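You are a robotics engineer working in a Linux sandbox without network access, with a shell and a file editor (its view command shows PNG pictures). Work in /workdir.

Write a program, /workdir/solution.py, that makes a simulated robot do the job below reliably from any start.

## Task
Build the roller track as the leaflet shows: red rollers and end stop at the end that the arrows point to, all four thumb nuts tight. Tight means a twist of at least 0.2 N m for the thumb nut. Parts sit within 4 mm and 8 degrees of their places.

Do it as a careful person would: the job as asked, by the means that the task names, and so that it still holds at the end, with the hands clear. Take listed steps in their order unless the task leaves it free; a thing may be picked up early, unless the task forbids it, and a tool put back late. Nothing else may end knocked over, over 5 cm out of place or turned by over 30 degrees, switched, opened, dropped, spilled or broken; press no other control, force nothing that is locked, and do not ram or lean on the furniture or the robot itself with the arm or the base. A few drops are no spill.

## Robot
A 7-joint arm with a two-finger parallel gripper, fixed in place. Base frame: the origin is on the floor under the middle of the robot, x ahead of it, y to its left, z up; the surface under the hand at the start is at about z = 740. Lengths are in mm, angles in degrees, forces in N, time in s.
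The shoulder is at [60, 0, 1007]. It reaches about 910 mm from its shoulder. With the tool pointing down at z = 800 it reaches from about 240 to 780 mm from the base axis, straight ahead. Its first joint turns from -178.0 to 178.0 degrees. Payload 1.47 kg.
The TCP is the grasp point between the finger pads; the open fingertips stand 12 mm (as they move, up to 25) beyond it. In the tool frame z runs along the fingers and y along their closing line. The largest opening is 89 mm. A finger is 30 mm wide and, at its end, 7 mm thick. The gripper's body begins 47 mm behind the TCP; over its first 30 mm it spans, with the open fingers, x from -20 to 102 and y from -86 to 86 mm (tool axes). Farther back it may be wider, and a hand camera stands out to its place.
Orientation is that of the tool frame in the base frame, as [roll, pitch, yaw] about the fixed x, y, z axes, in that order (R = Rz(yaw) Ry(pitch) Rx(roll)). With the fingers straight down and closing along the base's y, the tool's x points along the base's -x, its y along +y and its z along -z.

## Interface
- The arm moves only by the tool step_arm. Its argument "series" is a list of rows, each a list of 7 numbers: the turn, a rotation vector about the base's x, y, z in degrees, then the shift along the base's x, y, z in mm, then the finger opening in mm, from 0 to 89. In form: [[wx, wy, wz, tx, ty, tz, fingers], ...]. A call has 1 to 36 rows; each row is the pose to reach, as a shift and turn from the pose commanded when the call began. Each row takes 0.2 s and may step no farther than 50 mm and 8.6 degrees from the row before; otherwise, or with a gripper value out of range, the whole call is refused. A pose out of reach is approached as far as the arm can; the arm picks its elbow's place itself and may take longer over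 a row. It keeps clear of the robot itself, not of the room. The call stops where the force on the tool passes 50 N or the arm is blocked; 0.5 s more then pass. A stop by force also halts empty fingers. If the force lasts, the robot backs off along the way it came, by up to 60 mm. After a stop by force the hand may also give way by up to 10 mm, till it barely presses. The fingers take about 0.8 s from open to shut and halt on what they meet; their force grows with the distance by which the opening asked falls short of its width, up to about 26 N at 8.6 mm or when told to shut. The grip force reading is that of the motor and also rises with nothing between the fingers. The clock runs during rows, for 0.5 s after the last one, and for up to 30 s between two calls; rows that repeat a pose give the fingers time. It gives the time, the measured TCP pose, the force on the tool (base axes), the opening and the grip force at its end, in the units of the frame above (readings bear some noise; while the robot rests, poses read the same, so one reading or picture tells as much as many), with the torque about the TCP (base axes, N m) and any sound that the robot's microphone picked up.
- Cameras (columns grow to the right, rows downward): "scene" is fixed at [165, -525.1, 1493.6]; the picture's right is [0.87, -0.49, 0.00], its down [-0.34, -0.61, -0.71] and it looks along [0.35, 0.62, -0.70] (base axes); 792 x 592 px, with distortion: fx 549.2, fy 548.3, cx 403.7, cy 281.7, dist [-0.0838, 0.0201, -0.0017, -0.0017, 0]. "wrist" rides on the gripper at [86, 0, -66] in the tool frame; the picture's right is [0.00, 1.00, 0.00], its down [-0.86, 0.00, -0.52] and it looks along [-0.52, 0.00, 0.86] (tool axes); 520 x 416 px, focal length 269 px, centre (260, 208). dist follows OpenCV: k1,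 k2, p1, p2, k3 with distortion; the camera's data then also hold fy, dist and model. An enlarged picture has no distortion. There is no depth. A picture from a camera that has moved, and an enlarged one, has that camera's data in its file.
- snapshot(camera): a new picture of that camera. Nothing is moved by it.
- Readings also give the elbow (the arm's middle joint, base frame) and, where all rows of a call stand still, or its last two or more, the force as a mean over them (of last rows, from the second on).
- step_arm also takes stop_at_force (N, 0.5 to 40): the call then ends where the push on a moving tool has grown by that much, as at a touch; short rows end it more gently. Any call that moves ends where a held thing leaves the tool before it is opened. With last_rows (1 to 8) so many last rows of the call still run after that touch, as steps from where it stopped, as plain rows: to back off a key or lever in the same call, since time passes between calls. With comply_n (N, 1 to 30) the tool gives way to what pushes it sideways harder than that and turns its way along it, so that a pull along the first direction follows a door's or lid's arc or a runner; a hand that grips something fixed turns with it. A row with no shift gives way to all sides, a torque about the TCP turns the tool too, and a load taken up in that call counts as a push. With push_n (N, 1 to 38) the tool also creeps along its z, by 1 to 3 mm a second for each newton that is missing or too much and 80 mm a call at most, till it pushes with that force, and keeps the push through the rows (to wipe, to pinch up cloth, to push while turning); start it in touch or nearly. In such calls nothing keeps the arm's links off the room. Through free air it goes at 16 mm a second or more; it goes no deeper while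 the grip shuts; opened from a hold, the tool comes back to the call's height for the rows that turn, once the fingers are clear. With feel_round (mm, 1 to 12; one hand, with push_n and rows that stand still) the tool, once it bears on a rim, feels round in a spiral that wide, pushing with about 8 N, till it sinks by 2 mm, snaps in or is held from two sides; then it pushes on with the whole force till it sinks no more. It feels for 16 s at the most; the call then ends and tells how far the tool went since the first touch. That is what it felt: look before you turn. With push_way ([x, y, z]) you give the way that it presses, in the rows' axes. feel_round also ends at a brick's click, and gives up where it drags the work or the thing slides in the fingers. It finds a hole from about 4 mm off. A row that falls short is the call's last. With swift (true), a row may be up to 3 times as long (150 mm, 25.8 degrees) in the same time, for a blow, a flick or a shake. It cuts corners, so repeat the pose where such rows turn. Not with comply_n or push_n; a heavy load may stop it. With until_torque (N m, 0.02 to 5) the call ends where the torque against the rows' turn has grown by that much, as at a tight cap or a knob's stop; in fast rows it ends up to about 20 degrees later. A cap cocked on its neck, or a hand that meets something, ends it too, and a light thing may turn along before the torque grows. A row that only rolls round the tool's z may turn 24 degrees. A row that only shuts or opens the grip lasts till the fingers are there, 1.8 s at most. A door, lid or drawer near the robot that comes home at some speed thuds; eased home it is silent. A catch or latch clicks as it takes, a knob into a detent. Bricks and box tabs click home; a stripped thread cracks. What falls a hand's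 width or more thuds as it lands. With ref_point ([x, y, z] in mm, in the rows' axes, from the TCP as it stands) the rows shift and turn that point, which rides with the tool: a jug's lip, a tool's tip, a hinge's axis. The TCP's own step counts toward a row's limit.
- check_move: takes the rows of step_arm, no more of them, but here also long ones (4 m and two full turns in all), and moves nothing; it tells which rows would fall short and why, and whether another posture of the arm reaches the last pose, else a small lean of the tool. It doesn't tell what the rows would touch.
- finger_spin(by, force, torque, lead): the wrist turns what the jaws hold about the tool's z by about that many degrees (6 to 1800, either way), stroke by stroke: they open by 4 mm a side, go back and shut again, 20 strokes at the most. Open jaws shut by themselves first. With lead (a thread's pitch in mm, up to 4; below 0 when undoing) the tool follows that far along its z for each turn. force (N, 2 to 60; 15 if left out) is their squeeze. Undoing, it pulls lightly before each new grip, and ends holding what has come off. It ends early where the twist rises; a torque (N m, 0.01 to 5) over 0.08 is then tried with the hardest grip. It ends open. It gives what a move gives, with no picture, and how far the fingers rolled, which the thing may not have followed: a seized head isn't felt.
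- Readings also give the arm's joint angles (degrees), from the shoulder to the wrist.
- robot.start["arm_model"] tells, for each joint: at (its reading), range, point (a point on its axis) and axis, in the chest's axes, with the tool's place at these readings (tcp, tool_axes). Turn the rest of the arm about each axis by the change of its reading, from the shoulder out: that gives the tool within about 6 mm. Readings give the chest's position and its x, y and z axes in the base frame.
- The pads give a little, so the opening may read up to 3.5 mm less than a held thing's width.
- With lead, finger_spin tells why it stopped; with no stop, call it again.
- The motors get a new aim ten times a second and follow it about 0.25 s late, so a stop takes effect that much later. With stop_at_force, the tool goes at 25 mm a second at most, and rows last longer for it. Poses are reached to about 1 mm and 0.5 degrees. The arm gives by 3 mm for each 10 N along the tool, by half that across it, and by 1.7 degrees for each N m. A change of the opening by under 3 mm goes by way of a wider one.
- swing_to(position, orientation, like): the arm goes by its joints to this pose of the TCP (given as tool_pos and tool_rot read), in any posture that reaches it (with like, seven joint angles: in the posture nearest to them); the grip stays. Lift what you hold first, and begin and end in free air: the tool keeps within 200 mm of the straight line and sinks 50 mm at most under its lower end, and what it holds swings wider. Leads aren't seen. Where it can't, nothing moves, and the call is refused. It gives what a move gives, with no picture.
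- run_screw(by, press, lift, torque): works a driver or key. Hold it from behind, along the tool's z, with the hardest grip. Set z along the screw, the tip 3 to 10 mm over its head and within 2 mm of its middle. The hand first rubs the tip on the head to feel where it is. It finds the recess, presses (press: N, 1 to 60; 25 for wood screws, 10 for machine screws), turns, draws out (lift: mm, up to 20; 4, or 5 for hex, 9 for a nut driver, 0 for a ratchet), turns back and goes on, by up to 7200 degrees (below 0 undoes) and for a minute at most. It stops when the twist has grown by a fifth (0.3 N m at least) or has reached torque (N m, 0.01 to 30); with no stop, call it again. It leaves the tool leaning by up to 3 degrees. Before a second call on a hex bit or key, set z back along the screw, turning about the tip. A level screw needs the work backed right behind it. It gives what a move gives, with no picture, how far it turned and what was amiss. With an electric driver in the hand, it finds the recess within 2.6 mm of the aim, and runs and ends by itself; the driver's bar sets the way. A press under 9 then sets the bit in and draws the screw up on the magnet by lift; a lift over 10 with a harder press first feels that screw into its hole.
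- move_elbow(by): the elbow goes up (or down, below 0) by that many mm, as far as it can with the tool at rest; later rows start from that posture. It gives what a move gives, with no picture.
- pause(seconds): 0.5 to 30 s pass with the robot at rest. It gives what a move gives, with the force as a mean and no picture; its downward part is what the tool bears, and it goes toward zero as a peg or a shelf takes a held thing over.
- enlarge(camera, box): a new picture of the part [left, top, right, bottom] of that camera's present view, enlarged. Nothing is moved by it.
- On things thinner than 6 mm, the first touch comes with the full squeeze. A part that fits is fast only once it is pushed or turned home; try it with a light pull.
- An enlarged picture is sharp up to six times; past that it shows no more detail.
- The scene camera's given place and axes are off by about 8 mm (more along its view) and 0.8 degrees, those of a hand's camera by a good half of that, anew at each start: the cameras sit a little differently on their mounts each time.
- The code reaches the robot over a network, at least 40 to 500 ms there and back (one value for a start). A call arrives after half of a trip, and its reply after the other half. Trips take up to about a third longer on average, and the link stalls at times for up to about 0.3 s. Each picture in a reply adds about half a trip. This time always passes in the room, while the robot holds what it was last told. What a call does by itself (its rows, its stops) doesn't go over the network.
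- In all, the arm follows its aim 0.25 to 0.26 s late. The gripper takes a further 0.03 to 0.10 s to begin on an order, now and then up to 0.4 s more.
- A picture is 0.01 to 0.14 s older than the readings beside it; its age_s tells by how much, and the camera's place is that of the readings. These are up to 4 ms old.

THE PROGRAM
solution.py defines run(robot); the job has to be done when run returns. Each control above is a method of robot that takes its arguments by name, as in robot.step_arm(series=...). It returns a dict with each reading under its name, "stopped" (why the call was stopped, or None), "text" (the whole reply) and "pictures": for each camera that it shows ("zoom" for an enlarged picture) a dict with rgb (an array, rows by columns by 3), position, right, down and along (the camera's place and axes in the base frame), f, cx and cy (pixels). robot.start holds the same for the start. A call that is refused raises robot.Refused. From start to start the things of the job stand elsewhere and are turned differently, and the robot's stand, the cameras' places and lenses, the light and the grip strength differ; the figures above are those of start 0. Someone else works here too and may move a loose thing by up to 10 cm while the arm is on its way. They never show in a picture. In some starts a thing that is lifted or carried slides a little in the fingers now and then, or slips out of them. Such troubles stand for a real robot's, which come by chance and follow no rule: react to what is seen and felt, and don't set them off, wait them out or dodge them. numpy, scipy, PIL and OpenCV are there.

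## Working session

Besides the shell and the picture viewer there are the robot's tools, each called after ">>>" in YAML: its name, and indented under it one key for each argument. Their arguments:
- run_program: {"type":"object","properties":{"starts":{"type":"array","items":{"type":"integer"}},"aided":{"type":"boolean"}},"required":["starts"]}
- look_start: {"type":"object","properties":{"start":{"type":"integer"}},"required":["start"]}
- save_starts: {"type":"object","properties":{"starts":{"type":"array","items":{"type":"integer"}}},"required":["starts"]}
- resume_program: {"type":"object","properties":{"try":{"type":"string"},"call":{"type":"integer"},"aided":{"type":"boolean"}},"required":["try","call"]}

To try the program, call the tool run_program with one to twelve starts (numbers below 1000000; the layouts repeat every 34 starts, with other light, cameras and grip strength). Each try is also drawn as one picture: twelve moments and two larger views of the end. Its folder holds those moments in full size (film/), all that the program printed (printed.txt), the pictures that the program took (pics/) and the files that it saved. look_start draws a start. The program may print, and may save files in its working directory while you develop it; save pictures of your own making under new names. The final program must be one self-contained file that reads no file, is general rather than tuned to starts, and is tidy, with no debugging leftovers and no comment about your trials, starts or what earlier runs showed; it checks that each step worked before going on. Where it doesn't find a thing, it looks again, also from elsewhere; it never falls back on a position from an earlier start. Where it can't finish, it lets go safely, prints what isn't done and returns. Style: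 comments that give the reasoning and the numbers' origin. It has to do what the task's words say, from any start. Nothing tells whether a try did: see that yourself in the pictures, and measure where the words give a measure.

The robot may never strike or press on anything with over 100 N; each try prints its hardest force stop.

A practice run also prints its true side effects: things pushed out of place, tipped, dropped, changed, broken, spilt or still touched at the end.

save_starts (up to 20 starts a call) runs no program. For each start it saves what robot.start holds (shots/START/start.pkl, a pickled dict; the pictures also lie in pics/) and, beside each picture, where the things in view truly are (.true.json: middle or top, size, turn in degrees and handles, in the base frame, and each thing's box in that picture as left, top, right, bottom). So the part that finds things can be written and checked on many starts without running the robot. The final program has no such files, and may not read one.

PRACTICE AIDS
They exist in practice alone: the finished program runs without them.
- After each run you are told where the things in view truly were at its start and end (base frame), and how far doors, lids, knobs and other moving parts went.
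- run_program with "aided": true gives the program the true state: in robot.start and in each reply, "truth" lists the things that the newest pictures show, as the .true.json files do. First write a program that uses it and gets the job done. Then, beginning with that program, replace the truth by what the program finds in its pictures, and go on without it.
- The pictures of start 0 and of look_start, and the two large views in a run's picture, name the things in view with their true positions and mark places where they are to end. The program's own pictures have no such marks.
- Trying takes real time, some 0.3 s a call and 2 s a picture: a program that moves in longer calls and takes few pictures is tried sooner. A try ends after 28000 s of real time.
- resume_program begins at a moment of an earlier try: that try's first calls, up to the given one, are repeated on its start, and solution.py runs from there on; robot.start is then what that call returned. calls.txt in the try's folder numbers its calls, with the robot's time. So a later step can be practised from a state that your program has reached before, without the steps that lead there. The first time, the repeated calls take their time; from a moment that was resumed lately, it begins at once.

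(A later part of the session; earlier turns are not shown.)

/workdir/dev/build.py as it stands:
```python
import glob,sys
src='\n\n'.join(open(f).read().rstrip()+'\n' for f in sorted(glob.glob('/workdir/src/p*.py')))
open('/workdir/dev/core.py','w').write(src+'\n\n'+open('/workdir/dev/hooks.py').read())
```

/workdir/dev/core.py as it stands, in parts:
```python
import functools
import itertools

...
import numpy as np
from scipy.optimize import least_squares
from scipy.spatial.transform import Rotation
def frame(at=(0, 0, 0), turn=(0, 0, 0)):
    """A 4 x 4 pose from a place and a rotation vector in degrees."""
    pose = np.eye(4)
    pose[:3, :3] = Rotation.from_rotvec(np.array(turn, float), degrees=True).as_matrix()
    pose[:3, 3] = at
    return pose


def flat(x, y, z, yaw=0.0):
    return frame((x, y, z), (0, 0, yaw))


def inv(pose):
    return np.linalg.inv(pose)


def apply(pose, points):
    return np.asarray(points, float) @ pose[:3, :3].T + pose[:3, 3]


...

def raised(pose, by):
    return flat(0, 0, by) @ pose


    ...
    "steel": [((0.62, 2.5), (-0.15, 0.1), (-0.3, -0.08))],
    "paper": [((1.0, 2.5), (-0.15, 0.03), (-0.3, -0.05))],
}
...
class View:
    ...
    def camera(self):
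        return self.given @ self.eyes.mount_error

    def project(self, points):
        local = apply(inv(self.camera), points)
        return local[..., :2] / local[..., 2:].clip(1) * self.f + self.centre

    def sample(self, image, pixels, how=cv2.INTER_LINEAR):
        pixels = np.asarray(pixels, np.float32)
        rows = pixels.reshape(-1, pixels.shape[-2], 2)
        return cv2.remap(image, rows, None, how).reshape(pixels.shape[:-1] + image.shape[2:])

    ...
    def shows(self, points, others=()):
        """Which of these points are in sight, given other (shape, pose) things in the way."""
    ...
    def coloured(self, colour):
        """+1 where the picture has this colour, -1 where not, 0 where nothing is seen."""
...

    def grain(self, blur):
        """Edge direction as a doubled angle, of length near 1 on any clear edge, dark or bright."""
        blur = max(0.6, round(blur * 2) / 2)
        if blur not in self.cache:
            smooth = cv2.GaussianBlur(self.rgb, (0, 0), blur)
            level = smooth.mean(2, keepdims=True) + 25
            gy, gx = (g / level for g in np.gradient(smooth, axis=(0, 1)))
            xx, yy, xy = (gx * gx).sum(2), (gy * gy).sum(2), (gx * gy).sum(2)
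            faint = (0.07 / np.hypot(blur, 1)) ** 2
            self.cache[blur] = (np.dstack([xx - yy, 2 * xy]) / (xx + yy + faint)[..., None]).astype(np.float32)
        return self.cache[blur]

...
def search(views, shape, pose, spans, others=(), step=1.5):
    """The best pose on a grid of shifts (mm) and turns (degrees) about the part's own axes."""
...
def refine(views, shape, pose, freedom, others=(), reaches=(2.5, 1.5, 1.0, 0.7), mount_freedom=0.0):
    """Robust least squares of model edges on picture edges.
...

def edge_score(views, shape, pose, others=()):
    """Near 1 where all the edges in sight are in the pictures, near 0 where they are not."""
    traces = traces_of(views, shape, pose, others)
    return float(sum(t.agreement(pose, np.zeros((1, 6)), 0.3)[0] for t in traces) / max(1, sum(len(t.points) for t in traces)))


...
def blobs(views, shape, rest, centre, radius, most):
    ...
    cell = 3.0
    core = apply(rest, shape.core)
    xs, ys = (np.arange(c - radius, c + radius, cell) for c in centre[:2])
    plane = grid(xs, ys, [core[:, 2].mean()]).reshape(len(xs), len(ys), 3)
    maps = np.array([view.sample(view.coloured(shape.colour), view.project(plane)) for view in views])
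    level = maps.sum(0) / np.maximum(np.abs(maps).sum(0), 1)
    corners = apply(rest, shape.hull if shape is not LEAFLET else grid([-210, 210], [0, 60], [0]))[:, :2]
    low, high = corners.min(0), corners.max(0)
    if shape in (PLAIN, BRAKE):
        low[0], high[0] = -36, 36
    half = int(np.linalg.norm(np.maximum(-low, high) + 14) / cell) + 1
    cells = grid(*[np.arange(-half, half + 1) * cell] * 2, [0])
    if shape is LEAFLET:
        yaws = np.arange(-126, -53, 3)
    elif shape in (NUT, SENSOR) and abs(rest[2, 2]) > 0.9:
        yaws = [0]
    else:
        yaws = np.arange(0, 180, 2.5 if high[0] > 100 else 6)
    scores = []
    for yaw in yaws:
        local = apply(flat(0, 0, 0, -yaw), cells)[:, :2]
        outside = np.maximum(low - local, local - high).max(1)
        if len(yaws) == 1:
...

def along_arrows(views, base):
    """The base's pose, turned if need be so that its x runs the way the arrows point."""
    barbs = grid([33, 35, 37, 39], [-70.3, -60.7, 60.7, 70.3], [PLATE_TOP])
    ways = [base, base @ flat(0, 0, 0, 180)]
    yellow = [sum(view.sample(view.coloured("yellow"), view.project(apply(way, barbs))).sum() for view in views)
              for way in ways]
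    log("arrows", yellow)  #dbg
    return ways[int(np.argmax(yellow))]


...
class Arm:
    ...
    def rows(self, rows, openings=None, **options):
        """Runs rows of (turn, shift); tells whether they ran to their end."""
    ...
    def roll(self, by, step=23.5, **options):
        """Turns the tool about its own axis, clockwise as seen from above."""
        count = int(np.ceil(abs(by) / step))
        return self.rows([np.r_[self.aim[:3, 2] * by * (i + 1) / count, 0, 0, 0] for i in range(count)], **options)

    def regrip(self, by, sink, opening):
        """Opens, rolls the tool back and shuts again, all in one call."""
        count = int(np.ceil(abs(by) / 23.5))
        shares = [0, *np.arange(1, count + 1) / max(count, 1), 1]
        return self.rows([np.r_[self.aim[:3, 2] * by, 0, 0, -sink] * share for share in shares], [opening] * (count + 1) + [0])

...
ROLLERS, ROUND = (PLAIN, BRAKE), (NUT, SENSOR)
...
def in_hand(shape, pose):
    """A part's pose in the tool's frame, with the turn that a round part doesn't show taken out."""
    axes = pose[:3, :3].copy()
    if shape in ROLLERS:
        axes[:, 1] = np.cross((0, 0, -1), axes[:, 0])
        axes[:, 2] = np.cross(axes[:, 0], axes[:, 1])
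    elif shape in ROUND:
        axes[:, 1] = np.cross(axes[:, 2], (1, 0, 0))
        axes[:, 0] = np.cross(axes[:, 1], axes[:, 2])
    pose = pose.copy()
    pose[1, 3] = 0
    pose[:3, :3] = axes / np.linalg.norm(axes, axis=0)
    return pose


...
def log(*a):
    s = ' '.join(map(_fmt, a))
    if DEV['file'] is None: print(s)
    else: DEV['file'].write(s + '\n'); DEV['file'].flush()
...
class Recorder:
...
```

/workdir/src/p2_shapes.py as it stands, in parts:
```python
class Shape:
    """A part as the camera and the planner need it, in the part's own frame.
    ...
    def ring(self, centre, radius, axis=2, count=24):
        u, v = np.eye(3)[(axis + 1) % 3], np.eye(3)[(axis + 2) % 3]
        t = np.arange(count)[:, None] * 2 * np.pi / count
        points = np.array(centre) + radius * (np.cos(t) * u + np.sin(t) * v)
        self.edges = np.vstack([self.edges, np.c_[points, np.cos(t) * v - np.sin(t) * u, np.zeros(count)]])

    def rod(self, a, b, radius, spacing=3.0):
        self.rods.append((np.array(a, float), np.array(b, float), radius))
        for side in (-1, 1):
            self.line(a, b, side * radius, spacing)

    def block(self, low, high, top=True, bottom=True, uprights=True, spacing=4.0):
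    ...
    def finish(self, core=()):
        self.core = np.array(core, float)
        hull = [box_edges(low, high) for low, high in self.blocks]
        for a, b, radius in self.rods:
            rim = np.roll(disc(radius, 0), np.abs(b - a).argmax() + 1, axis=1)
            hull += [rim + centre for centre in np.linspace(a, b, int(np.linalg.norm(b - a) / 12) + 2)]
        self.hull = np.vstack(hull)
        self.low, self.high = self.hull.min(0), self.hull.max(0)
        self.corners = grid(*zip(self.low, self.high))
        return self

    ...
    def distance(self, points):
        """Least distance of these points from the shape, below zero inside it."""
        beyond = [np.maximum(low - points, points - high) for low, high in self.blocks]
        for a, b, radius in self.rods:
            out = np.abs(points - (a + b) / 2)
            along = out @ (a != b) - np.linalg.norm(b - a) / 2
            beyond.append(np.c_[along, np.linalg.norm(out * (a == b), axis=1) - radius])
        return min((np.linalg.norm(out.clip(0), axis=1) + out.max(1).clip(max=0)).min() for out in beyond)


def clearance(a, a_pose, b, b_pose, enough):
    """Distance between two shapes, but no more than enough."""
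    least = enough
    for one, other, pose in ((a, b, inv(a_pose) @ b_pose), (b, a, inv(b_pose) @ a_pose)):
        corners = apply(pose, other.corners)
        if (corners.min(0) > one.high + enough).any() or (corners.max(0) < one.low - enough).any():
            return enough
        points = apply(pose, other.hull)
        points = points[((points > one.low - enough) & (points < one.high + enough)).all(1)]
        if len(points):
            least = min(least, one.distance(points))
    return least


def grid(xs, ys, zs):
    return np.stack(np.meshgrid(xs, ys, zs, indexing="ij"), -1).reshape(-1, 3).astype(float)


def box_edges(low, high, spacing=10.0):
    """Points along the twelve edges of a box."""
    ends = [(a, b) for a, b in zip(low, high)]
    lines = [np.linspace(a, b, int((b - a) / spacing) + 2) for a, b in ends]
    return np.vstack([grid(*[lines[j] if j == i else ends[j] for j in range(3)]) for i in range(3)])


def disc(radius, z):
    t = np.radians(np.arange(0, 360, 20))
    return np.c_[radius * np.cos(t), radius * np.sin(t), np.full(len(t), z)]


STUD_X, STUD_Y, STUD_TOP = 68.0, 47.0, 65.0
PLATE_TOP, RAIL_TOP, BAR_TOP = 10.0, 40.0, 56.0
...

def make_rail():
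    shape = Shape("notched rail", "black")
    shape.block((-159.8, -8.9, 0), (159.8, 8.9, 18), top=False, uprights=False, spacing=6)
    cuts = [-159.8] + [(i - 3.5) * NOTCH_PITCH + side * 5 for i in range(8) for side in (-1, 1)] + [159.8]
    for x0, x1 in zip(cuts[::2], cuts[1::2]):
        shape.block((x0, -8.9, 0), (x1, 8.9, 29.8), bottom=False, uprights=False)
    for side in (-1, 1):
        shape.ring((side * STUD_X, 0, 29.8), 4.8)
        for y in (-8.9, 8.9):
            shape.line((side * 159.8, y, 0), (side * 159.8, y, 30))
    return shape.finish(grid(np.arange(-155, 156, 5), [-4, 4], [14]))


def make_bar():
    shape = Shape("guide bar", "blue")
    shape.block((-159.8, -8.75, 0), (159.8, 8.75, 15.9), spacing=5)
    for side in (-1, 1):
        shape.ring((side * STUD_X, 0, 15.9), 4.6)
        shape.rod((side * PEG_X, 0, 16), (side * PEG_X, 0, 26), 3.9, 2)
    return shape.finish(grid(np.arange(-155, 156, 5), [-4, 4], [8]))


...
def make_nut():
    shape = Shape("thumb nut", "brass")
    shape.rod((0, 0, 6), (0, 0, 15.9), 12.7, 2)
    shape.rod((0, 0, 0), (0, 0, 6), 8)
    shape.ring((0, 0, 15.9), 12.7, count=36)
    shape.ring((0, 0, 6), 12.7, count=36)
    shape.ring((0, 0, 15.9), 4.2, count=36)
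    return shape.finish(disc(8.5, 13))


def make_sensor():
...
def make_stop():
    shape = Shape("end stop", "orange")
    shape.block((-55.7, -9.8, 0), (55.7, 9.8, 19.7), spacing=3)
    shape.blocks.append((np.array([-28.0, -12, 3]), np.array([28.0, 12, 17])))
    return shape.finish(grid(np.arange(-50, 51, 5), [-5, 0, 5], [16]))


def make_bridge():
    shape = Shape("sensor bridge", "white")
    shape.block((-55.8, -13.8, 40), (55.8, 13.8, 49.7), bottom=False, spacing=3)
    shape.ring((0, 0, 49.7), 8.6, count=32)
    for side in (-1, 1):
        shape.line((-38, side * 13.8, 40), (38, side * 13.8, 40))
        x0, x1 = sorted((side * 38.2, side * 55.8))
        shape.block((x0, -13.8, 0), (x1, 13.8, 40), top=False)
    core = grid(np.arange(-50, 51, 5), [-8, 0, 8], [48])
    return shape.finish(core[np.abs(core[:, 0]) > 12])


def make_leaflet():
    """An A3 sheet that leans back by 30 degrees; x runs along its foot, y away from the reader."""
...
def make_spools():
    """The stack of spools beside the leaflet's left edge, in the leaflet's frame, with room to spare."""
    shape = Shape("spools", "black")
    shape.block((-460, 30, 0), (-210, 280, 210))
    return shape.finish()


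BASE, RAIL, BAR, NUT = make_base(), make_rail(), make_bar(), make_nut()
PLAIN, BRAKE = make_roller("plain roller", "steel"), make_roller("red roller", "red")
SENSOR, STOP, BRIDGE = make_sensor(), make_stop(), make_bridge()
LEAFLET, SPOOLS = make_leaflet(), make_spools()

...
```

View /tmp/z.png

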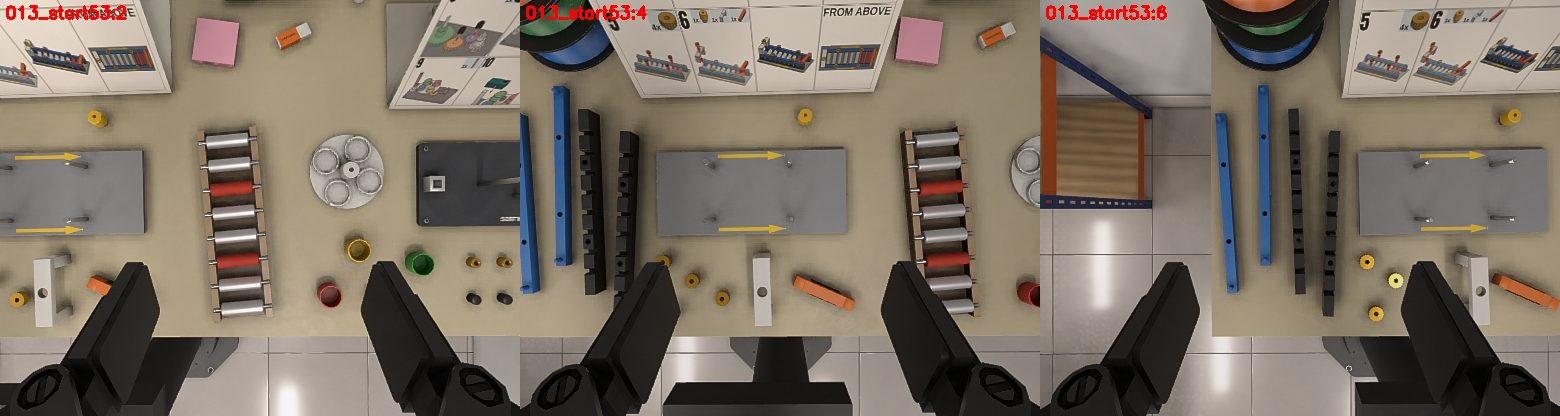

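```bash
cd /workdir && for s in 36:sensor 38:bridge 51:stop; do r=013_start${s%:*}; echo $r; awk -v k="${s#*:}" '/^=====/{on=($4==k||$3==k&&k=="x")} on&&/^(=====|check|measure|lower|TROUBLE|seated|grasp)/{print}' runs/$r/dev.log | head -21 | sed 's/  */ /g' | cut -c1-190; done
```

```text
013_start36
===== 17 tray sensor 445
grasp 0.01 36 [ 0. 0. 39.08] [ -0. 0. -15.]
check tray sensor 0.76 0.89 1.00 moved [-0.43 -0.51 0.06] [-0. -0. -0.] err [-0. 0.1 0.1 -1. ]
grasp 0.00 36 [ 0. 0. 39.08] [ -0. 0. -15.]
check tray sensor 0.70 0.83 1.00 moved [-0.54 0.06 0.07] [ 0. -0. -0.] err [-0.6 0.2 0.2 -1. ]
measure (0.69 0.39 1.00) slid [-0.66 0.15 -0.96] [-0. -2.77 -0. ] base 0.80 [-0.25 0.33 -0.57] 0.02 err [ -1.3 0.5 -1. -15.2]
measure (0.66 0.44 1.00) slid [-0.12 0.04 0.02] [-0. -0. 0.] base 0.79 [-0.07 0.16 0.01] -0.00 err [ -1.8 0.1 -0.8 -15.2]
lower 7.78 [-1.1, -0.5, 0.8] [-0.03, 0.02, 0.03] [-0.43 -0.18 -7.76]
measure (0.70 0.39 1.00) slid [ 0.14 -0. 0.03] [-0. -0. -0.] base 0.80 [ 0.2 -0.25 -0.3 ] 0.00 err [ -2.3 0.4 -0.6 -15.2]
measure (0.65 0.39 1.00) slid [-0.06 -0.01 0.02] [-0. -0. 0.] base 0.79 [-0.08 0.07 -0.12] 0.00 err [ -1.7 0.2 -0.5 -15.2]
lower 6.05 [-0.5, -0.4, 0.1] [0.02, 0.03, 0.01] [-1.27 -0.21 -6. ]
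measure (0.69 0.39 1.00) slid [0.13 0.01 0.03] [-0. -0. -0.] base 0.80 [ 0.18 0.22 -0.6 ] -0.00 err [ -1.6 0.2 -0.5 -15.2]
measure (0.64 0.28 1.00) slid [-0.08 0.03 0.02] [-0. -0. -0.] base 0.79 [-0.32 0.08 -0.57] 0.02 err [ -1.5 0.2 -0.8 -15.2]
lower 7.86 [-0.3, -0.7, -0.1] [0.0, 0.02, 0.02] [-0.47 0.12 -7.84]
measure (0.69 0.39 1.00) slid [ 0.15 -0.01 0.03] [-0. -0. 0.] base 0.80 [ 0.32 -0.35 -0.49] -0.04 err [ -1.4 0.3 -0.4 -15.2]
measure (0.65 0.39 1.00) slid [-0.06 0. 0.02] [-0. -0. 0.] base 0.79 [ 0.5 0.7 -0.13] 0.04 err [ -1.4 0.5 -0.8 -15.2]
lower 8.06 [-0.4, 0.0, 0.4] [-0.01, 0.02, -0.02] [-0.35 -0.18 -8.05]
TROUBLE the tray sensor does not go in
measure (0.66 0.44 1.00) slid [ 0.01 -0.02 0.02] [-0. -0. 0.] base 0.78 [-0.75 -0.4 -0.4 ] 0.02 err [ -1.6 0.6 -1.1 -15.2]
===== 17 tray sensor 499
grasp 0.03 36 [-0. 0. 39.08] [-0. -0. 45.]
013_start38
===== 16 sensor bridge 411
grasp 0.42 40 [-0. -0. 60.96] [ -0. -0. 180.]
check sensor bridge 0.79 0.98 1.00 moved [ 0.32 -0.6 0.1 ] [0. 0. 0.32] err [-0.7 0.1 0. -0.5]
grasp 0.00 40 [-0. -0. 60.96] [ -0. -0. 180.]
check sensor bridge 0.73 0.94 1.00 moved [-0.19 -0.08 0.05] [ 0. 0. -0.04] err [-0.6 -0. 0.1 -0.5]
measure (0.59 0.50 1.00) slid [-0. 0.06 0.4 ] [-0.03 0.32 -0.1 ] base 0.82 [-0.81 -0.35 0.73] -0.00 err [ 0. -0.6 0.6 -0.4]
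measure (0.61 0.50 1.00) slid [-0.07 -0.02 -0.06] [0.01 0.11 0.05] base 0.83 [-0.18 -0.25 0.59] 0.04 err [-0.2 -0.1 0.5 -0.4]
lower 7.74 [0.8, -0.2, -0.2] [-0.03, 0.1, -0.01] [ 0.95 0.6 -7.75]
measure (0.58 0.48 1.00) slid [0.07 0.03 0.08] [-0. -0.11 -0.07] base 0.82 [-0.08 0.18 0.54] -0.00 err [-0.7 -0.3 0.7 -0.5]
measure (0.59 0.50 1.00) slid [ 0.03 -0.03 0. ] [ 0.02 -0.02 0.03] base 0.82 [-0.06 -0.2 0.59] 0.02 err [-0.7 -0.6 0.4 -0.4]
lower 7.53 [1.8, -1.0, -0.9] [0.02, 0.04, 0.05] [ 1.1 0.31 -7.53]
measure (0.58 0.50 1.00) slid [-0.01 0.04 0.01] [-0.02 0.01 -0.06] base 0.82 [0.1 0.03 0.43] -0.01 err [-0.8 -0. 0.6 -0.5]
measure (0.61 0.50 1.00) slid [ 0.02 -0.04 0.03] [ 0.02 -0.04 0.04] base 0.82 [-0.16 0.02 0.53] -0.00 err [-0.8 0. 0.8 -0.4]
lower 7.62 [2.8, 0.1, -0.1] [-0.03, 0.08, 0.03] [ 1.16 0.57 -7.63]
measure (0.58 0.48 1.00) slid [ 0.01 0.03 -0.05] [-0.01 0.02 0.02] base 0.82 [0.33 0.08 0.55] 0.01 err [-0.5 -0.6 0.2 -0.4]
measure (0.60 0.50 1.00) slid [-0.08 -0.01 -0.11] [0.01 0.17 0.05] base 0.82 [-0.21 -0.15 0.72] 0.00 err [-0.4 -0.1 0.6 -0.3]
lower 7.18 [0.4, -0.8, -0.4] [-0.01, 0.01, 0.03] [ 0.79 0.85 -7.18]
TROUBLE the sensor bridge does not go in
measure (0.60 0.48 1.00) slid [ 0.07 -0. 0.13] [ 0.01 -0.19 -0.02] base 0.82 [-0.22 -0.16 0.67] -0.05 err [-0.7 0.5 1.1 -0.4]
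===== 16 sensor bridge 467
grasp 0.04 40 [-0. -0. 60.96] [ -0. -0. 180.]
013_start51
===== 18 end stop 472
grasp 0.22 36 [-0. -0. 28.58] [ -0. -0. 180.]
check end stop 0.88 1.00 1.00 moved [ 0.08 0.63 -0.08] [-0. 0. 0.12] err [ 0.4 0.3 -0.2 -0.3]
grasp 0.00 36 [-0. -0. 28.58] [ -0. -0. 180.]
check end stop 0.88 0.81 1.00 moved [ 0.03 -0.12 -0.01] [-0. 0. -0.04] err [ 0.5 0.3 -0.3 -0.3]
measure (0.82 0.37 1.00) slid [ 0.42 -0.01 -6.29] [-0. -1.42 0.25] base 0.81 [ 0.37 0.14 -0.45] -0.11 err [-1. 0.3 -1.9 -0.2]
measure (0.83 0.38 1.00) slid [-0.26 0.04 0.47] [-0.01 0.35 -0.03] base 0.81 [ 0.19 0.19 -0.48] 0.02 err [-0.5 -0.1 -1.6 -0.2]
lower 6.75 [-0.1, -0.1, 0.6] [0.0, -0.03, 0.0] [-0.18 0.16 -6.76]
measure (0.82 0.37 1.00) slid [-0.16 0.03 0.32] [-0.01 0.28 -0.06] base 0.82 [ 0.32 -0.08 -0.32] 0.02 err [ 0.2 0.3 -1.1 -0.3]
measure (0.83 0.38 1.00) slid [-0.09 -0. 0.15] [-0.01 0.09 -0.01] base 0.83 [-0.34 -0.13 -0.4 ] 0.07 err [ 0.1 0.3 -1. -0.3]
lower 7.55 [-2.2, -0.8, 1.0] [0.02, -0.12, 0.0] [-0.41 0.43 -7.55]
measure (0.82 0.37 1.00) slid [-0.07 0.01 0.11] [-0.02 0.09 -0.03] base 0.81 [-0.09 0.2 -0.44] -0.09 err [ 0.1 0.1 -0.8 -0.3]
measure (0.82 0.37 1.00) slid [-0.03 -0.01 0.07] [-0.01 0.05 -0. ] base 0.81 [ 0.28 -0.31 -0.52] 0.11 err [ 0.1 -0.3 -0.8 -0.3]
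lower 9.04 [-1.6, -0.2, 0.7] [0.02, 0.0, 0.02] [ 0.66 0.45 -9.03]
measure (0.82 0.37 1.00) slid [-0.03 0.01 0.07] [-0.01 0.07 -0.03] base 0.81 [ 0.09 0.1 -0.46] -0.07 err [-0. -0.1 -1. 0.6]
measure (0.82 0.37 1.00) slid [-0.04 -0. 0.06] [-0.01 0.02 -0.01] base 0.80 [-0.14 0.1 -0.53] -0.02 err [-0.2 0. -0.9 -0.4]
lower 7.88 [0.1, -0.4, 0.3] [-0.01, -0.09, -0.03] [-0.11 0.42 -7.88]
TROUBLE the end stop does not go in
measure (0.82 0.37 1.00) slid [-0.01 -0.01 0.02] [-0.01 0.03 0. ] base 0.81 [-0.02 -0.14 -0.49] 0.09 err [-0.5 0.7 -1.1 0.6]
===== 18 end stop 526
grasp 0.09 36 [-0. -0. 28.58] [ -0. -0. 180.]
```

```bash
cd /workdir && cp -r src src_v3 && python3 - <<'E'
import re
def sub(f, a, b, n=1):
    s=open(f).read(); assert a in s, (f,a); open(f,'w').write(s.replace(a,b,n))
f='src/p1_geom.py'
sub(f,'import functools\n','import contextlib\nimport functools\n')
sub(f,'from scipy.optimize','from scipy import ndimage\nfrom scipy.optimize')
sub(f,'def raised(pose, by):','''def tilt_of(pose):
    return np.degrees(np.arccos(np.clip(pose[2, 2], -1, 1)))


def raised(pose, by):''')
f='src/p2_shapes.py'
sub(f,'''        hull = [box_edges(low, high) for low, high in self.blocks]
        for a, b, radius in self.rods:
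            rim = np.roll(disc(radius, 0), np.abs(b - a).argmax() + 1, axis=1)
            hull += [rim + centre for centre in np.linspace(a, b, int(np.linalg.norm(b - a) / 12) + 2)]
        self.hull = np.vstack(hull)
''','''        self.pieces = [box_edges(low, high) for low, high in self.blocks]
        for a, b, radius in self.rods:
            rim = np.roll(disc(radius, 0), np.abs(b - a).argmax() + 1, axis=1)
            self.pieces.append(np.vstack([rim + centre for centre in np.linspace(a, b, int(np.linalg.norm(b - a) / 12) + 2)]))
        self.hull = np.vstack(self.pieces)
''')
sub(f,'''"""Least distance of these points from the shape, below zero inside it."""''','''"""Distances of these points from the shape, below zero inside it."""''')
sub(f,'''        return min((np.linalg.norm(out.clip(0), axis=1) + out.max(1).clip(max=0)).min() for out in beyond)''',
'''        return np.min([np.linalg.norm(out.clip(0), axis=1) + out.max(1).clip(max=0) for out in beyond], 0)''')
sub(f,'least = min(least, one.distance(points))','least = min(least, one.distance(points).min())')
sub(f,'''        shape.ring((side * STUD_X, 0, 29.8), 4.8)
''','''        for z in (0, 29.8):
            shape.ring((side * STUD_X, 0, z), 4.8)
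''')
sub(f,'''        shape.ring((side * STUD_X, 0, 15.9), 4.6)
''','''        for z in (0, 15.9):
            shape.ring((side * STUD_X, 0, z), 4.6)
''')
sub(f,'''    shape.ring((0, 0, 15.9), 4.2, count=36)
''','''    shape.ring((0, 0, 15.9), 4.2, count=36)
    shape.ring((0, 0, 0), 7.9, count=24)
    shape.ring((0, 0, 0), 4.2, count=24)
''')
sub(f,'''    shape.blocks.append((np.array([-28.0, -12, 3])''','''    for side in (-1, 1):
        shape.ring((side * STUD_Y, 0, 0), 5)
    shape.blocks.append((np.array([-28.0, -12, 3])''')
sub(f,'''        shape.block((x0, -13.8, 0), (x1, 13.8, 40), top=False)
''','''        shape.block((x0, -13.8, 0), (x1, 13.8, 40), top=False)
        shape.ring((side * STUD_Y, 0, 0), 5)
''')
sub(f,'''def make_rail():''','''def make_arrows():
    shape = Shape("arrows", "yellow")
    for y in (-65.5, 65.5):
        shape.blocks.append((np.array([-60, y - 3, PLATE_TOP - 1]), np.array([30, y + 3, PLATE_TOP])))
        shape.blocks.append((np.array([30, y - 7.5, PLATE_TOP - 1]), np.array([61, y + 7.5, PLATE_TOP])))
    return shape.finish()


def make_rail():''')
sub(f,'LEAFLET, SPOOLS = make_leaflet(), make_spools()','ARROWS, LEAFLET, SPOOLS = make_arrows(), make_leaflet(), make_spools()\nROLLERS, ROUND = (PLAIN, BRAKE), (NUT, SENSOR)')
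f='src/p3_vision.py'
sub(f,'''    "paper": [''','''    "table": [((0.5, 1.3), (-0.07, 0.07), (-0.09, 0.13))],
    "paper": [''')
sub(f,'''    def grain(self, blur):''','''    def unexplained(self, colour, things):
        """As coloured, but 0 also where one of these known things accounts for the colour."""
        votes = self.coloured(colour)
        for shape, pose in things:
            outline = np.zeros(votes.shape, np.uint8)
            for piece in shape.pieces:
                if (apply(inv(self.camera) @ pose, piece)[:, 2] > 10).all():
                    cv2.fillConvexPoly(outline, cv2.convexHull(self.project(apply(pose, piece)).round().astype(np.int32)), 1)
            # Known things are placed to about 2 mm.
            margin = int(2 * self.f / np.linalg.norm(self.camera[:3, 3] - pose[:3, 3])) + 2
            outline = cv2.dilate(outline, np.ones((2 * margin + 1,) * 2))
            votes[(outline > 0) & (votes > 0) & (self.coloured(shape.colour) > 0)] = 0
        return votes

    def on_level(self, pixel, z):
        """Where a pixel's ray meets a level plane."""
        ray = self.camera[:3, :3] @ np.r_[(pixel - self.centre) / self.f, 1]
        return self.camera[:3, 3] + ray * (z - self.camera[2, 3]) / ray[2]

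    def grain(self, blur):''')
sub(f,'''def along_arrows(''','''def cloud(views, shape, spot, floor, things):
    """The lump of space near a spot that has the part's colour from all sides."""
    size = np.linalg.norm(shape.high - shape.low)
    cell, half = (2.0 if shape in ROUND else 3.0), 0.6 * size + 35
    axes = [np.arange(c - half, c + half, cell) for c in spot[:2]] + [np.arange(floor + 1, floor + 110, cell)]
    points = grid(*axes)
    pixels = [view.project(points).reshape(len(axes[0]), -1, 2) for view in views]
    votes = np.array([view.sample(view.unexplained(shape.colour, things), where, cv2.INTER_NEAREST).ravel()
                      for view, where in zip(views, pixels)])
    likely = np.flatnonzero((votes > 0).sum(0) >= 2)[:32000]
    if not len(likely):
        return None
    votes = votes[:, likely] * [view.shows(points[likely], things) for view in views]
    solid = np.zeros(len(points), bool)
    solid[likely] = (votes > 0).sum(0) - 2.5 * (votes < 0).sum(0) > 1.2
    solid = solid.reshape([len(axis) for axis in axes])
    lumps, count = ndimage.label(ndimage.binary_dilation(solid, iterations=2))
    if not count:
        return None
    lumps = (lumps * solid).ravel()
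    return points[lumps == np.bincount(lumps)[1:].argmax() + 1]


def fit_anyhow(views, shape, lump, others):
    """The part's pose in a lump of its colour, whichever way up it lies."""
    middle, starts = lump.mean(0), []
    if shape in ROUND:
        # Directions of the axis about 20 degrees apart, in a spiral over the sphere.
        turns = [flat(0, 0, 0, 137.5 * i) @ frame(turn=(np.degrees(np.arccos(z)), 0, 0)) for i, z in enumerate(np.linspace(1, -1, 100))]
        spans, step = (6, 6, 6, 0, 0, 0), 2
    else:
        axis = np.linalg.eigh(np.cov(lump.T))[1][:, -1]
        middle = middle + axis * np.percentile((lump - middle) @ axis, (1, 99)).mean()
        along = flat(0, 0, 0, np.degrees(np.arctan2(axis[1], axis[0]))) @ frame(turn=(0, -np.degrees(np.arcsin(axis[2])), 0))
        turns = [along @ frame(turn=(roll, 0, 0)) for roll in ((0,) if shape in ROLLERS else range(0, 360, 15))]
        spans, step = ((0, 7, 7, 0, 2, 2) if shape in (RAIL, BAR) else (7, 7, 7, 0, 6, 6)), 2.5
    for turn in turns:
        pose = search(views, shape, frame(middle) @ turn @ frame(-(shape.low + shape.high) / 2), spans, others, step)
        starts.append((edge_score(views, shape, pose, others, 1.0), pose))
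    fits = []
    freedom = (4, 4, 4, 8 * (shape not in ROLLERS), 8, 8 * (shape not in ROUND))
    for _, pose in sorted(starts, key=lambda start: -start[0])[:8]:
        pose = refine(views, shape, pose, freedom, others, (3, 2))
        if shape in (RAIL, BAR):
            pose = search(views, shape, pose, (40, 0, 0, 0, 0, 0), others)
        fits.append(refine(views, shape, pose, freedom, others))
    return max(fits, key=lambda pose: edge_score(views, shape, pose, others))


def along_arrows(''')
sub(f,'def edge_score(views, shape, pose, others=()):','def edge_score(views, shape, pose, others=(), blur=0.3):')
sub(f,'np.zeros((1, 6)), 0.3)[0]','np.zeros((1, 6)), blur)[0]')
sub(f,'if shape in (PLAIN, BRAKE):','if shape in ROLLERS:')
sub(f,'elif shape in (NUT, SENSOR) and abs(rest[2, 2]) > 0.9:','elif shape in ROUND:')
f='src/p4_arm.py'
sub(f,'''    def regrip(self''','''    def feel_in(self):
        """Feels round for a hole and pushes down into it, then takes the push off."""
        self.rows([np.zeros(6)] * 4, push_n=12, feel_round=3, push_way=[0, 0, -1])
        log("feel", self.reading["text"].replace("\\n", " | "))  #dbg
        self.aim = self.pose

    def regrip(self''')
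E
cat > dev/sol_feel.py <<'E'
import sys
sys.path.insert(0, '/workdir/dev')
from core import *
def run(robot):
    r = Recorder(robot); arm = Arm.__new__(Arm); arm.robot = r; arm.reading = robot.start; arm.opening = 0; arm.aim = arm.pose
    print(arm.pose[:3, 3], robot.start['force'])
    arm.feel_in()
    print(arm.reading['text'])
    arm.rows([np.zeros(6)] * 3)
    print(arm.reading['text'][:200])
    r.snapshot(camera='wrist')
E
python3 dev/build.py; cp solution.py dev/sol_main.py; cp dev/sol_feel.py solution.py
for s in 36 38 51; do grep -B1 -m1 -E '^lower [6-9]' <(awk -v k=$s '/^=====/{on=($2==(k==36?17:k==38?16:18))} on' runs/013_start$s/dev.log) | cut -c1-100; done; grep -n '^4[23][0-9]' runs/013_start38/calls.txt | head -20 | cut -c1-100
```

```text
   #459 step_ [0.0, 0.0, 0.0, 0.0, 0.0, -18.0, 0.0] t 783.80 [676.3, 167.5, 885.4] [179.9, 2.8, 0.8]
lower 7.78 [-1.1, -0.5, 0.8] [-0.03, 0.02, 0.03] [-0.43 -0.18 -7.76]
   #426 step_ [0.0, 0.0, 0.0, 0.0, 0.0, -18.0, 0.0] t 807.10 [663.9, 107.6, 865.5] [179.8, 0.4, 2.7]
lower 7.74 [0.8, -0.2, -0.2] [-0.03, 0.1, -0.01] [ 0.95  0.6  -7.75]
   #486 step_ [0.0, 0.0, 0.0, 0.0, 0.0, -18.0, 0.0] t 882.00 [615.5, -178.5, 837.4] [180.0, -1.1, -0
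lower 6.75 [-0.1, -0.1, 0.6] [0.0, -0.03, 0.0] [-0.18  0.16 -6.76]
420:420 800.0 s swing_to
421:421 801.5 s swing_to
422:422 801.7 s snapshot
423:423 803.4 s step_arm
424:424 803.5 s snapshot
425:425 805.0 s step_arm
426:426 807.1 s step_arm
427:427 808.2 s step_arm
428:428 809.0 s step_arm
429:429 809.9 s swing_to
430:430 810.0 s snapshot
431:431 811.7 s step_arm
432:432 811.8 s snapshot
433:433 813.3 s step_arm
434:434 815.4 s step_arm
435:435 816.4 s step_arm
436:436 817.3 s step_arm
437:437 818.1 s swing_to
438:438 818.3 s snapshot
439:439 820.0 s step_arm
```

>>> resume_program:
  try: "013_start38"
  call: 426
  aided: true

```text
start 38: the program ran to its end; ended at 828 s after 3 calls; force stops 0; side effects: rt bridge is still touched; picture: runs/014_start38/film.png
truly, at the start (base frame, mm): track base middle [674.0, -41.0, 772.0], turned -87.0 degrees; notched rail middle [591.0, 177.0, 755.0], turned 0.0 degrees; guide bar middle [603.0, 260.0, 753.0], turned -3.0 degrees; notched rail middle [681.0, 214.0, 755.0], turned 0.0 degrees; guide bar middle [606.0, 332.0, 753.0], turned -2.0 degrees; plain roller middle [448.0, -396.0, 759.0], turned 15.0 degrees; plain roller middle [488.0, -385.0, 759.0], turned 15.0 degrees; plain roller middle [569.0, -363.0, 759.0], turned 15.0 degrees; plain roller middle [610.0, -352.0, 759.0], turned 15.0 degrees; plain roller middle [691.0, -330.0, 759.0], turned 15.0 degrees; plain roller middle [732.0, -319.0, 759.0], turned 15.0 degrees; brake roller middle [529.0, -374.0, 759.0], turned 15.0 degrees; brake roller middle [650.0, -341.0, 759.0], turned 15.0 degrees; end stop middle [427.0, -94.0, 750.0], turned -8.0 degrees; sensor bridge middle [515.0, -186.0, 765.0], turned 22.0 degrees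; tray sensor middle [533.0, 135.0, 755.0], turned 23.0 degrees
truly, at the end (base frame, mm): track base middle [671.0, -40.0, 772.0], turned -87.0 degrees; notched rail middle [718.0, -37.0, 765.0], turned -86.0 degrees; guide bar middle [718.0, -38.0, 793.0], turned -87.0 degrees; notched rail middle [624.0, -42.0, 765.0], turned -87.0 degrees; guide bar middle [624.0, -43.0, 793.0], turned -86.0 degrees; plain roller middle [664.0, 79.0, 771.0], turned -87.0 degrees; plain roller middle [666.0, 45.0, 771.0], turned 93.0 degrees; plain roller middle [667.0, 11.0, 771.0], turned 93.0 degrees; plain roller middle [669.0, -22.0, 771.0], turned 93.0 degrees; plain roller middle [673.0, -57.0, 771.0], turned 93.0 degrees; plain roller middle [675.0, -91.0, 771.0], turned 93.0 degrees; brake roller middle [678.0, -159.0, 771.0], turned 93.0 degrees; brake roller middle [676.0, -124.0, 771.0], turned 93.0 degrees; end stop middle [427.0, -94.0, 750.0], turned -8.0 degrees; sensor bridge middle [665.0, 108.0, 826.0], turned 93.0 degrees; tray sensor middle [533.0, 135.0, 755.0], turned 23.0 degrees
[662.8 108.1 866.3] [-0.4, 0.8, 0.5]
t: 826.1
tool_pos: [666.9, 107.8, 862.0]
tool_rot: [179.6, 2.7, 3.2]
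force: [1.8, -0.5, -0.1]
mean force: [2.04, 0.09, 7.37]
moment: [-0.01, 0.15, -0.02]
grip_width: 28.2
grasp_force: 28.0
joint angles: [9.8, 36.3, 0.4, 83.1, -0.3, 63.4, 7.1]
elbow: [271.0, 38.6, 1209.5]
joints allow a turn about the tool's z of: [190.0, -200.0]
the tool went since the first touch: [3.9, -0.3, -4.4]
chest position: [0.0, -0.1, 1007.1]
chest axes: [[1.0, 0.0, 0.0], [0.0, 1.0, 0.0], [0.0, 0.0, 1.0]]
stopped in row 4: it sank and bears again, or is held from two sides; the commanded pose is now the measured one
t: 827.3
tool_pos: [666.9, 107.9, 862.2]
tool_rot: [179.6, 2.6, 3.2]
force: [2.5, 0.2, 0.7]
mean force: [1.87, 0.22, 0.93]
moment: [0.0, 0.07, -0.03]
grip_width: 28.2
grasp_force: 27.6
joint angles: [
```

>>> resume_program:
  try: "013_start36"
  call: 459
  aided: true

```text
start 36: the program ran to its end; ended at 804 s after 3 calls; force stops 0; side effects: rt sensor is still touched; picture: runs/015_start36/film.png
truly, at the start (base frame, mm): track base middle [676.0, 18.0, 772.0], turned -89.0 degrees; notched rail middle [582.0, 235.0, 755.0], turned -2.0 degrees; guide bar middle [600.0, 368.0, 753.0], turned 0.0 degrees; notched rail middle [662.0, 306.0, 755.0], turned 8.0 degrees; guide bar middle [647.0, 427.0, 753.0], turned 4.0 degrees; plain roller middle [459.0, -227.0, 759.0], turned -11.0 degrees; plain roller middle [500.0, -235.0, 759.0], turned -11.0 degrees; plain roller middle [582.0, -252.0, 759.0], turned -11.0 degrees; plain roller middle [623.0, -260.0, 759.0], turned -11.0 degrees; plain roller middle [706.0, -276.0, 759.0], turned -11.0 degrees; plain roller middle [747.0, -285.0, 759.0], turned -11.0 degrees; brake roller middle [541.0, -243.0, 759.0], turned -11.0 degrees; brake roller middle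 [664.0, -268.0, 759.0], turned -11.0 degrees; end stop middle [435.0, -39.0, 750.0], turned -10.0 degrees; sensor bridge middle [533.0, -77.0, 765.0], turned 28.0 degrees; tray sensor middle [493.0, 8.0, 755.0], turned -89.0 degrees
truly, at the end (base frame, mm): track base middle [675.0, 18.0, 772.0], turned -89.0 degrees; notched rail middle [722.0, 19.0, 765.0], turned -89.0 degrees; guide bar middle [721.0, 20.0, 793.0], turned -89.0 degrees; notched rail middle [629.0, 18.0, 765.0], turned -89.0 degrees; guide bar middle [629.0, 18.0, 793.0], turned -89.0 degrees; plain roller middle [674.0, 138.0, 771.0], turned -89.0 degrees; plain roller middle [674.0, 104.0, 771.0], turned 91.0 degrees; plain roller middle [675.0, 70.0, 771.0], turned 91.0 degrees; plain roller middle [675.0, 36.0, 771.0], turned 91.0 degrees; plain roller middle [676.0, 2.0, 771.0], turned 91.0 degrees; plain roller middle [676.0, -33.0, 771.0], turned 91.0 degrees; brake roller middle [678.0, -100.0, 771.0], turned 91.0 degrees; brake roller middle [677.0, -66.0, 771.0], turned 91.0 degrees; end stop middle [435.0, -39.0, 750.0], turned -10.0 degrees; sensor bridge middle [673.0, 167.0, 821.0], turned -89.0 degrees; tray sensor middle [673.0, 167.0, 850.0], turned -74.0 degrees
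[676.9 167.5 885.5] [-0.5, -0.4, 0.6]
t: 802.3
tool_pos: [673.0, 167.4, 874.5]
tool_rot: [179.9, 1.7, 0.8]
force: [-0.4, -0.8, 0.4]
mean force: [-0.01, -0.26, 7.17]
moment: [-0.01, 0.02, -0.03]
grip_width: 23.5
grasp_force: 27.8
joint angles: [14.5, 38.8, 0.9, 77.0, -0.2, 65.9, 14.5]
elbow: [278.8, 55.5, 1203.1]
joints allow a turn about the tool's z of: [180.0, -210.0]
the tool went since the first touch: [-4.8, -0.1, -11.0]
chest position: [-0.0, 0.0, 1006.9]
chest axes: [[1.0, 0.0, 0.0], [0.0, 1.0, 0.0], [0.0, 0.0, 1.0]]
stopped in row 4: it sank and bears again, or is held from two sides; the commanded pose is now the measured one
t: 803.5
tool_pos: [673.2, 167.4, 874.5]
tool_rot: [179.9, 1.7, 0.8]
force: [-0.8, -0.2, 0.7]
mean force: [-0.13, -0.09, 0.66]
moment: [-0.01, 0.0, 0.02]
grip_width: 23.5
grasp_force: 27.8
joint angle
```

>>> resume_program:
  try: "013_start51"
  call: 486
  aided: true

```text
start 51: the program ran to its end; ended at 923 s after 3 calls; force stops 0; side effects: rt guide0 is still touched; picture: runs/016_start51/film.png
truly, at the start (base frame, mm): track base middle [618.0, -31.0, 772.0], turned -90.0 degrees; notched rail middle [550.0, 170.0, 755.0], turned 0.0 degrees; guide bar middle [554.0, 278.0, 753.0], turned 179.0 degrees; notched rail middle [559.0, 213.0, 755.0], turned -2.0 degrees; guide bar middle [549.0, 340.0, 753.0], turned -2.0 degrees; plain roller middle [470.0, -360.0, 759.0], turned -9.0 degrees; plain roller middle [511.0, -366.0, 759.0], turned -9.0 degrees; plain roller middle [594.0, -379.0, 759.0], turned -9.0 degrees; plain roller middle [636.0, -386.0, 759.0], turned -9.0 degrees; plain roller middle [719.0, -399.0, 759.0], turned -9.0 degrees; plain roller middle [760.0, -405.0, 759.0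], turned -9.0 degrees; brake roller middle [553.0, -373.0, 759.0], turned -9.0 degrees; brake roller middle [677.0, -392.0, 759.0], turned -9.0 degrees; end stop middle [382.0, -205.0, 750.0], turned 2.0 degrees; sensor bridge middle [441.0, -126.0, 765.0], turned -7.0 degrees; tray sensor middle [356.0, 127.0, 755.0], turned -99.0 degrees
truly, at the end (base frame, mm): track base middle [554.0, -89.0, 772.0], turned -72.0 degrees; notched rail middle [599.0, -75.0, 765.0], turned -73.0 degrees; guide bar middle [598.0, -75.0, 793.0], turned 108.0 degrees; notched rail middle [510.0, -104.0, 765.0], turned -72.0 degrees; guide bar middle [474.0, -111.0, 757.0], turned -73.0 degrees; plain roller middle [519.0, 24.0, 771.0], turned -72.0 degrees; plain roller middle [529.0, -8.0, 771.0], turned 108.0 degrees; plain roller middle [539.0, -40.0, 771.0], turned 107.0 degrees; plain roller middle [549.0, -73.0, 771.0], turned 108.0 degrees; plain roller middle [560.0, -105.0, 771.0], turned 108.0 degrees; plain roller middle [569.0, -138.0, 771.0], turned 108.0 degrees; brake roller middle [590.0, -202.0, 771.0], turned 108.0 degrees; brake roller middle [580.0, -170.0, 771.0], turned 108.0 degrees; end stop middle [381.0, -207.0, 750.0], turned 17.0 degrees; sensor bridge middle [415.0, -115.0, 754.0], turned -166.0 degrees; tray sensor middle [528.0, 108.0, 752.0], turned -124.0 degrees
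[ 616.4 -178.6  827.2] [0.3, 0.1, -0.9]
t: 921.8
tool_pos: [616.2, -177.7, 820.1]
tool_rot: [179.5, -1.2, -1.7]
force: [-5.1, -3.2, 10.4]
mean force: [-0.99, -0.16, 7.85]
moment: [-0.04, 0.08, -0.02]
grip_width: 0.0
grasp_force: 22.7
joint angles: [-17.3, 30.5, -0.4, 100.7, 0.0, 47.5, -15.9]
elbow: [246.7, -57.6, 1234.1]
joints allow a turn about the tool's z of: [220.0, -190.0]
the tool went since the first touch: [-0.5, 1.1, 0.0]
chest position: [-0.3, -0.1, 1007.1]
chest axes: [[1.0, 0.0, 0.0003], [0.0, 1.0, 0.0], [-0.0003, 0.0, 1.0]]
t: 923.0
tool_pos: [616.2, -177.7, 820.1]
tool_rot: [179.5, -1.2, -1.7]
force: [-4.7, -3.6, 10.3]
mean force: [-4.3, -3.3, 10.2]
moment: [-0.03, 0.07, 0.0]
grip_width: 0.0
grasp_force: 22.9
joint angl
```

```bash
cd /workdir && for r in runs/013_start*; do echo ${r##*start} $(grep '^pegs' $r/dev.log | awk '{print $NF}' | uniq | tr '\n' ' ') "| lower:" $(awk '/^=====/{on=($4=="bridge"||$4=="stop"); if(on) printf "%s ", $4} on&&/^lower/{printf "%s ", $2}' $r/dev.log); done; awk '/^===== 16 sensor bridge 467/{on=1} /^===== 17/{on=0} on&&/^(=====|check|measure|lower|TROUBLE|seated|grasp|pegs|base)/{print}' runs/013_start38/dev.log | sed 's/  */ /g' | cut -c1-190; grep -h -E '^(seated|=====)' runs/013_start38/dev.log | grep -A1 'guide bar' | cut -c1-150; grep '^inspect guide' runs/013_start38/dev.log; grep -m1 '^pegs' runs/013_start38/dev.log
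```

```text
34 93.05 93.40 | lower: bridge 7.97 8.56 0.23 stop -0.02
36 91.92 | lower: bridge 9.88 1.42
37 94.46 93.06 | lower: bridge 0.47 stop 0.50
38 95.08 93.95 | lower: bridge 7.74 7.53 7.62 7.18 bridge 7.76 5.71 -0.26 stop -0.24
41 94.25 93.53 | lower: bridge 0.38 stop 0.73
44 95.38 94.07 | lower: bridge -0.15
47 94.04 93.52 | lower: bridge 0.51 stop -0.23
49 93.56 94.66 | lower: bridge 0.22 stop -0.56
50 | lower:
51 94.41 93.03 | lower: bridge 0.82 stop 6.75 7.55 9.04 7.88 stop 8.69 8.66 8.38 8.29 stop 8.50 8.19 7.84 6.05 stop 0.50
52 92.03 93.50 | lower: bridge 9.76 0.53 stop 0.08
53 | lower:
===== 16 sensor bridge 467
grasp 0.04 40 [-0. -0. 60.96] [ -0. -0. 180.]
check sensor bridge 0.76 0.96 1.00 moved [ 0.26 -0.57 0.04] [-0. 0. 0.31] err [-0.7 -0.1 -0.1 -0.4]
grasp 0.00 40 [-0. -0. 60.96] [ -0. -0. 180.]
check sensor bridge 0.72 0.88 1.00 moved [-0.11 -0.18 0.17] [ 0. 0. -0.06] err [-0.5 -0.2 0.1 -0.5]
measure (0.59 0.44 1.00) slid [ 0.18 -0.01 0.4 ] [-0.02 0.16 -0.02] base 0.82 [ 0.15 -0.06 0.58] -0.01 err [-0.2 -0.7 0.8 -0.2]
measure (0.61 0.48 1.00) slid [-0.04 -0.02 0.11] [-0.02 -0.07 -0.03] base 0.82 [-0.13 0.65 0.54] 0.01 err [-0.5 -0.9 0.3 -0.3]
lower 7.76 [1.0, -0.2, -0.7] [-0.06, -0.03, 0.05] [ 0.26 0.76 -7.76]
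measure (0.59 0.48 1.00) slid [ 0.06 -0.02 -0.1 ] [-0. 0.05 -0.04] base 0.83 [ 0.09 -0.47 0.68] -0.01 err [-0.3 -0.7 0.6 -0.3]
measure (0.62 0.50 1.00) slid [-0.09 -0.05 0.05] [-0.02 0.04 -0.05] base 0.83 [-0.05 0.08 0.55] 0.02 err [-0.1 0.2 0.7 -0.3]
lower 5.71 [2.9, -0.3, -1.6] [-0.03, -0.01, 0.04] [ 0.51 0.66 -5.71]
measure (0.59 0.50 1.00) slid [ 0.06 0.02 -0.01] [-0.01 -0.02 -0. ] base 0.82 [-0.08 -0.04 0.5 ] -0.01 err [-0.3 0.1 0. -0.3]
measure (0.62 0.48 1.00) slid [ 0.01 -0.08 0.05] [ 0.03 -0.12 -0.02] base 0.82 [ 0.06 -0.17 0.75] 0.01 err [-0.2 0. 1.2 -0.3]
lower -0.26 [-0.8, -1.3, 4.0] [-0.09, 0.09, 0.05] [0.83 0.28 0.26]
base crept [ 0.02 -0.12 0.78] -0.03 0.81 [-1.5 0.9 1. 0. ]
seated (0.80 0.92 1.00) [-0.2 0.61 -0.4 ] [-0. 0.15 -0.09] err [-0.7 -0.5 0.5 -0.2]
pegs [-147.22 48.04] [-147.54 -47.03] 95.08
===== 10 guide bar 200
seated (0.89 1.00 0.69) [-0.78 -0.38 -0.11] [-0.    0.27 -0.26] err [-0.8  0.2 -0.2 -0.2]
===== 11 guide bar 218
seated (0.85 1.00 0.71) [-0.46  0.14  0.  ] [-0.    0.16 -0.04] err [-1.   0.1 -0.6  0.2]
inspect guide bar 0.85 1.00 [ 0.9  -0.11  0.25] [-0.    0.29 -0.3 ] [-0.7 -0.8  0.5 -0.3]
inspect guide bar 0.84 1.00 [ 0.46 -0.82 -0.13] [0.   0.21 0.05] [-0.3 -0.4  0.1  0.1]
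pegs [-147.22   48.04] [-147.54  -47.03] 95.08
```

```bash
cd /workdir && cat > solution.py <<'E'
import sys
sys.path.insert(0, '/workdir/dev')
from core import *
def run(robot):
    r = Recorder(robot); arm = Arm.__new__(Arm); arm.robot = r; arm.reading = robot.start; arm.opening = 0; arm.aim = arm.pose
    print(arm.pose[:3, 3], robot.start['force'])
    for radius in (1.0, 2.0):
        t = np.radians(np.arange(45, 541, 45))
        rows = [(0, 0, 0, radius * np.cos(a), radius * np.sin(a), 0) for a in t] + [np.zeros(6)] * 3
        arm.rows(rows, push_n=12, push_way=[0, 0, -1])
        print(arm.reading['text'].replace('\n', '|'))
        arm.rows([np.zeros(6)] * 3)
        print(arm.reading['text'][:120].replace('\n', '|'))
E
```

```text
(no output)
```

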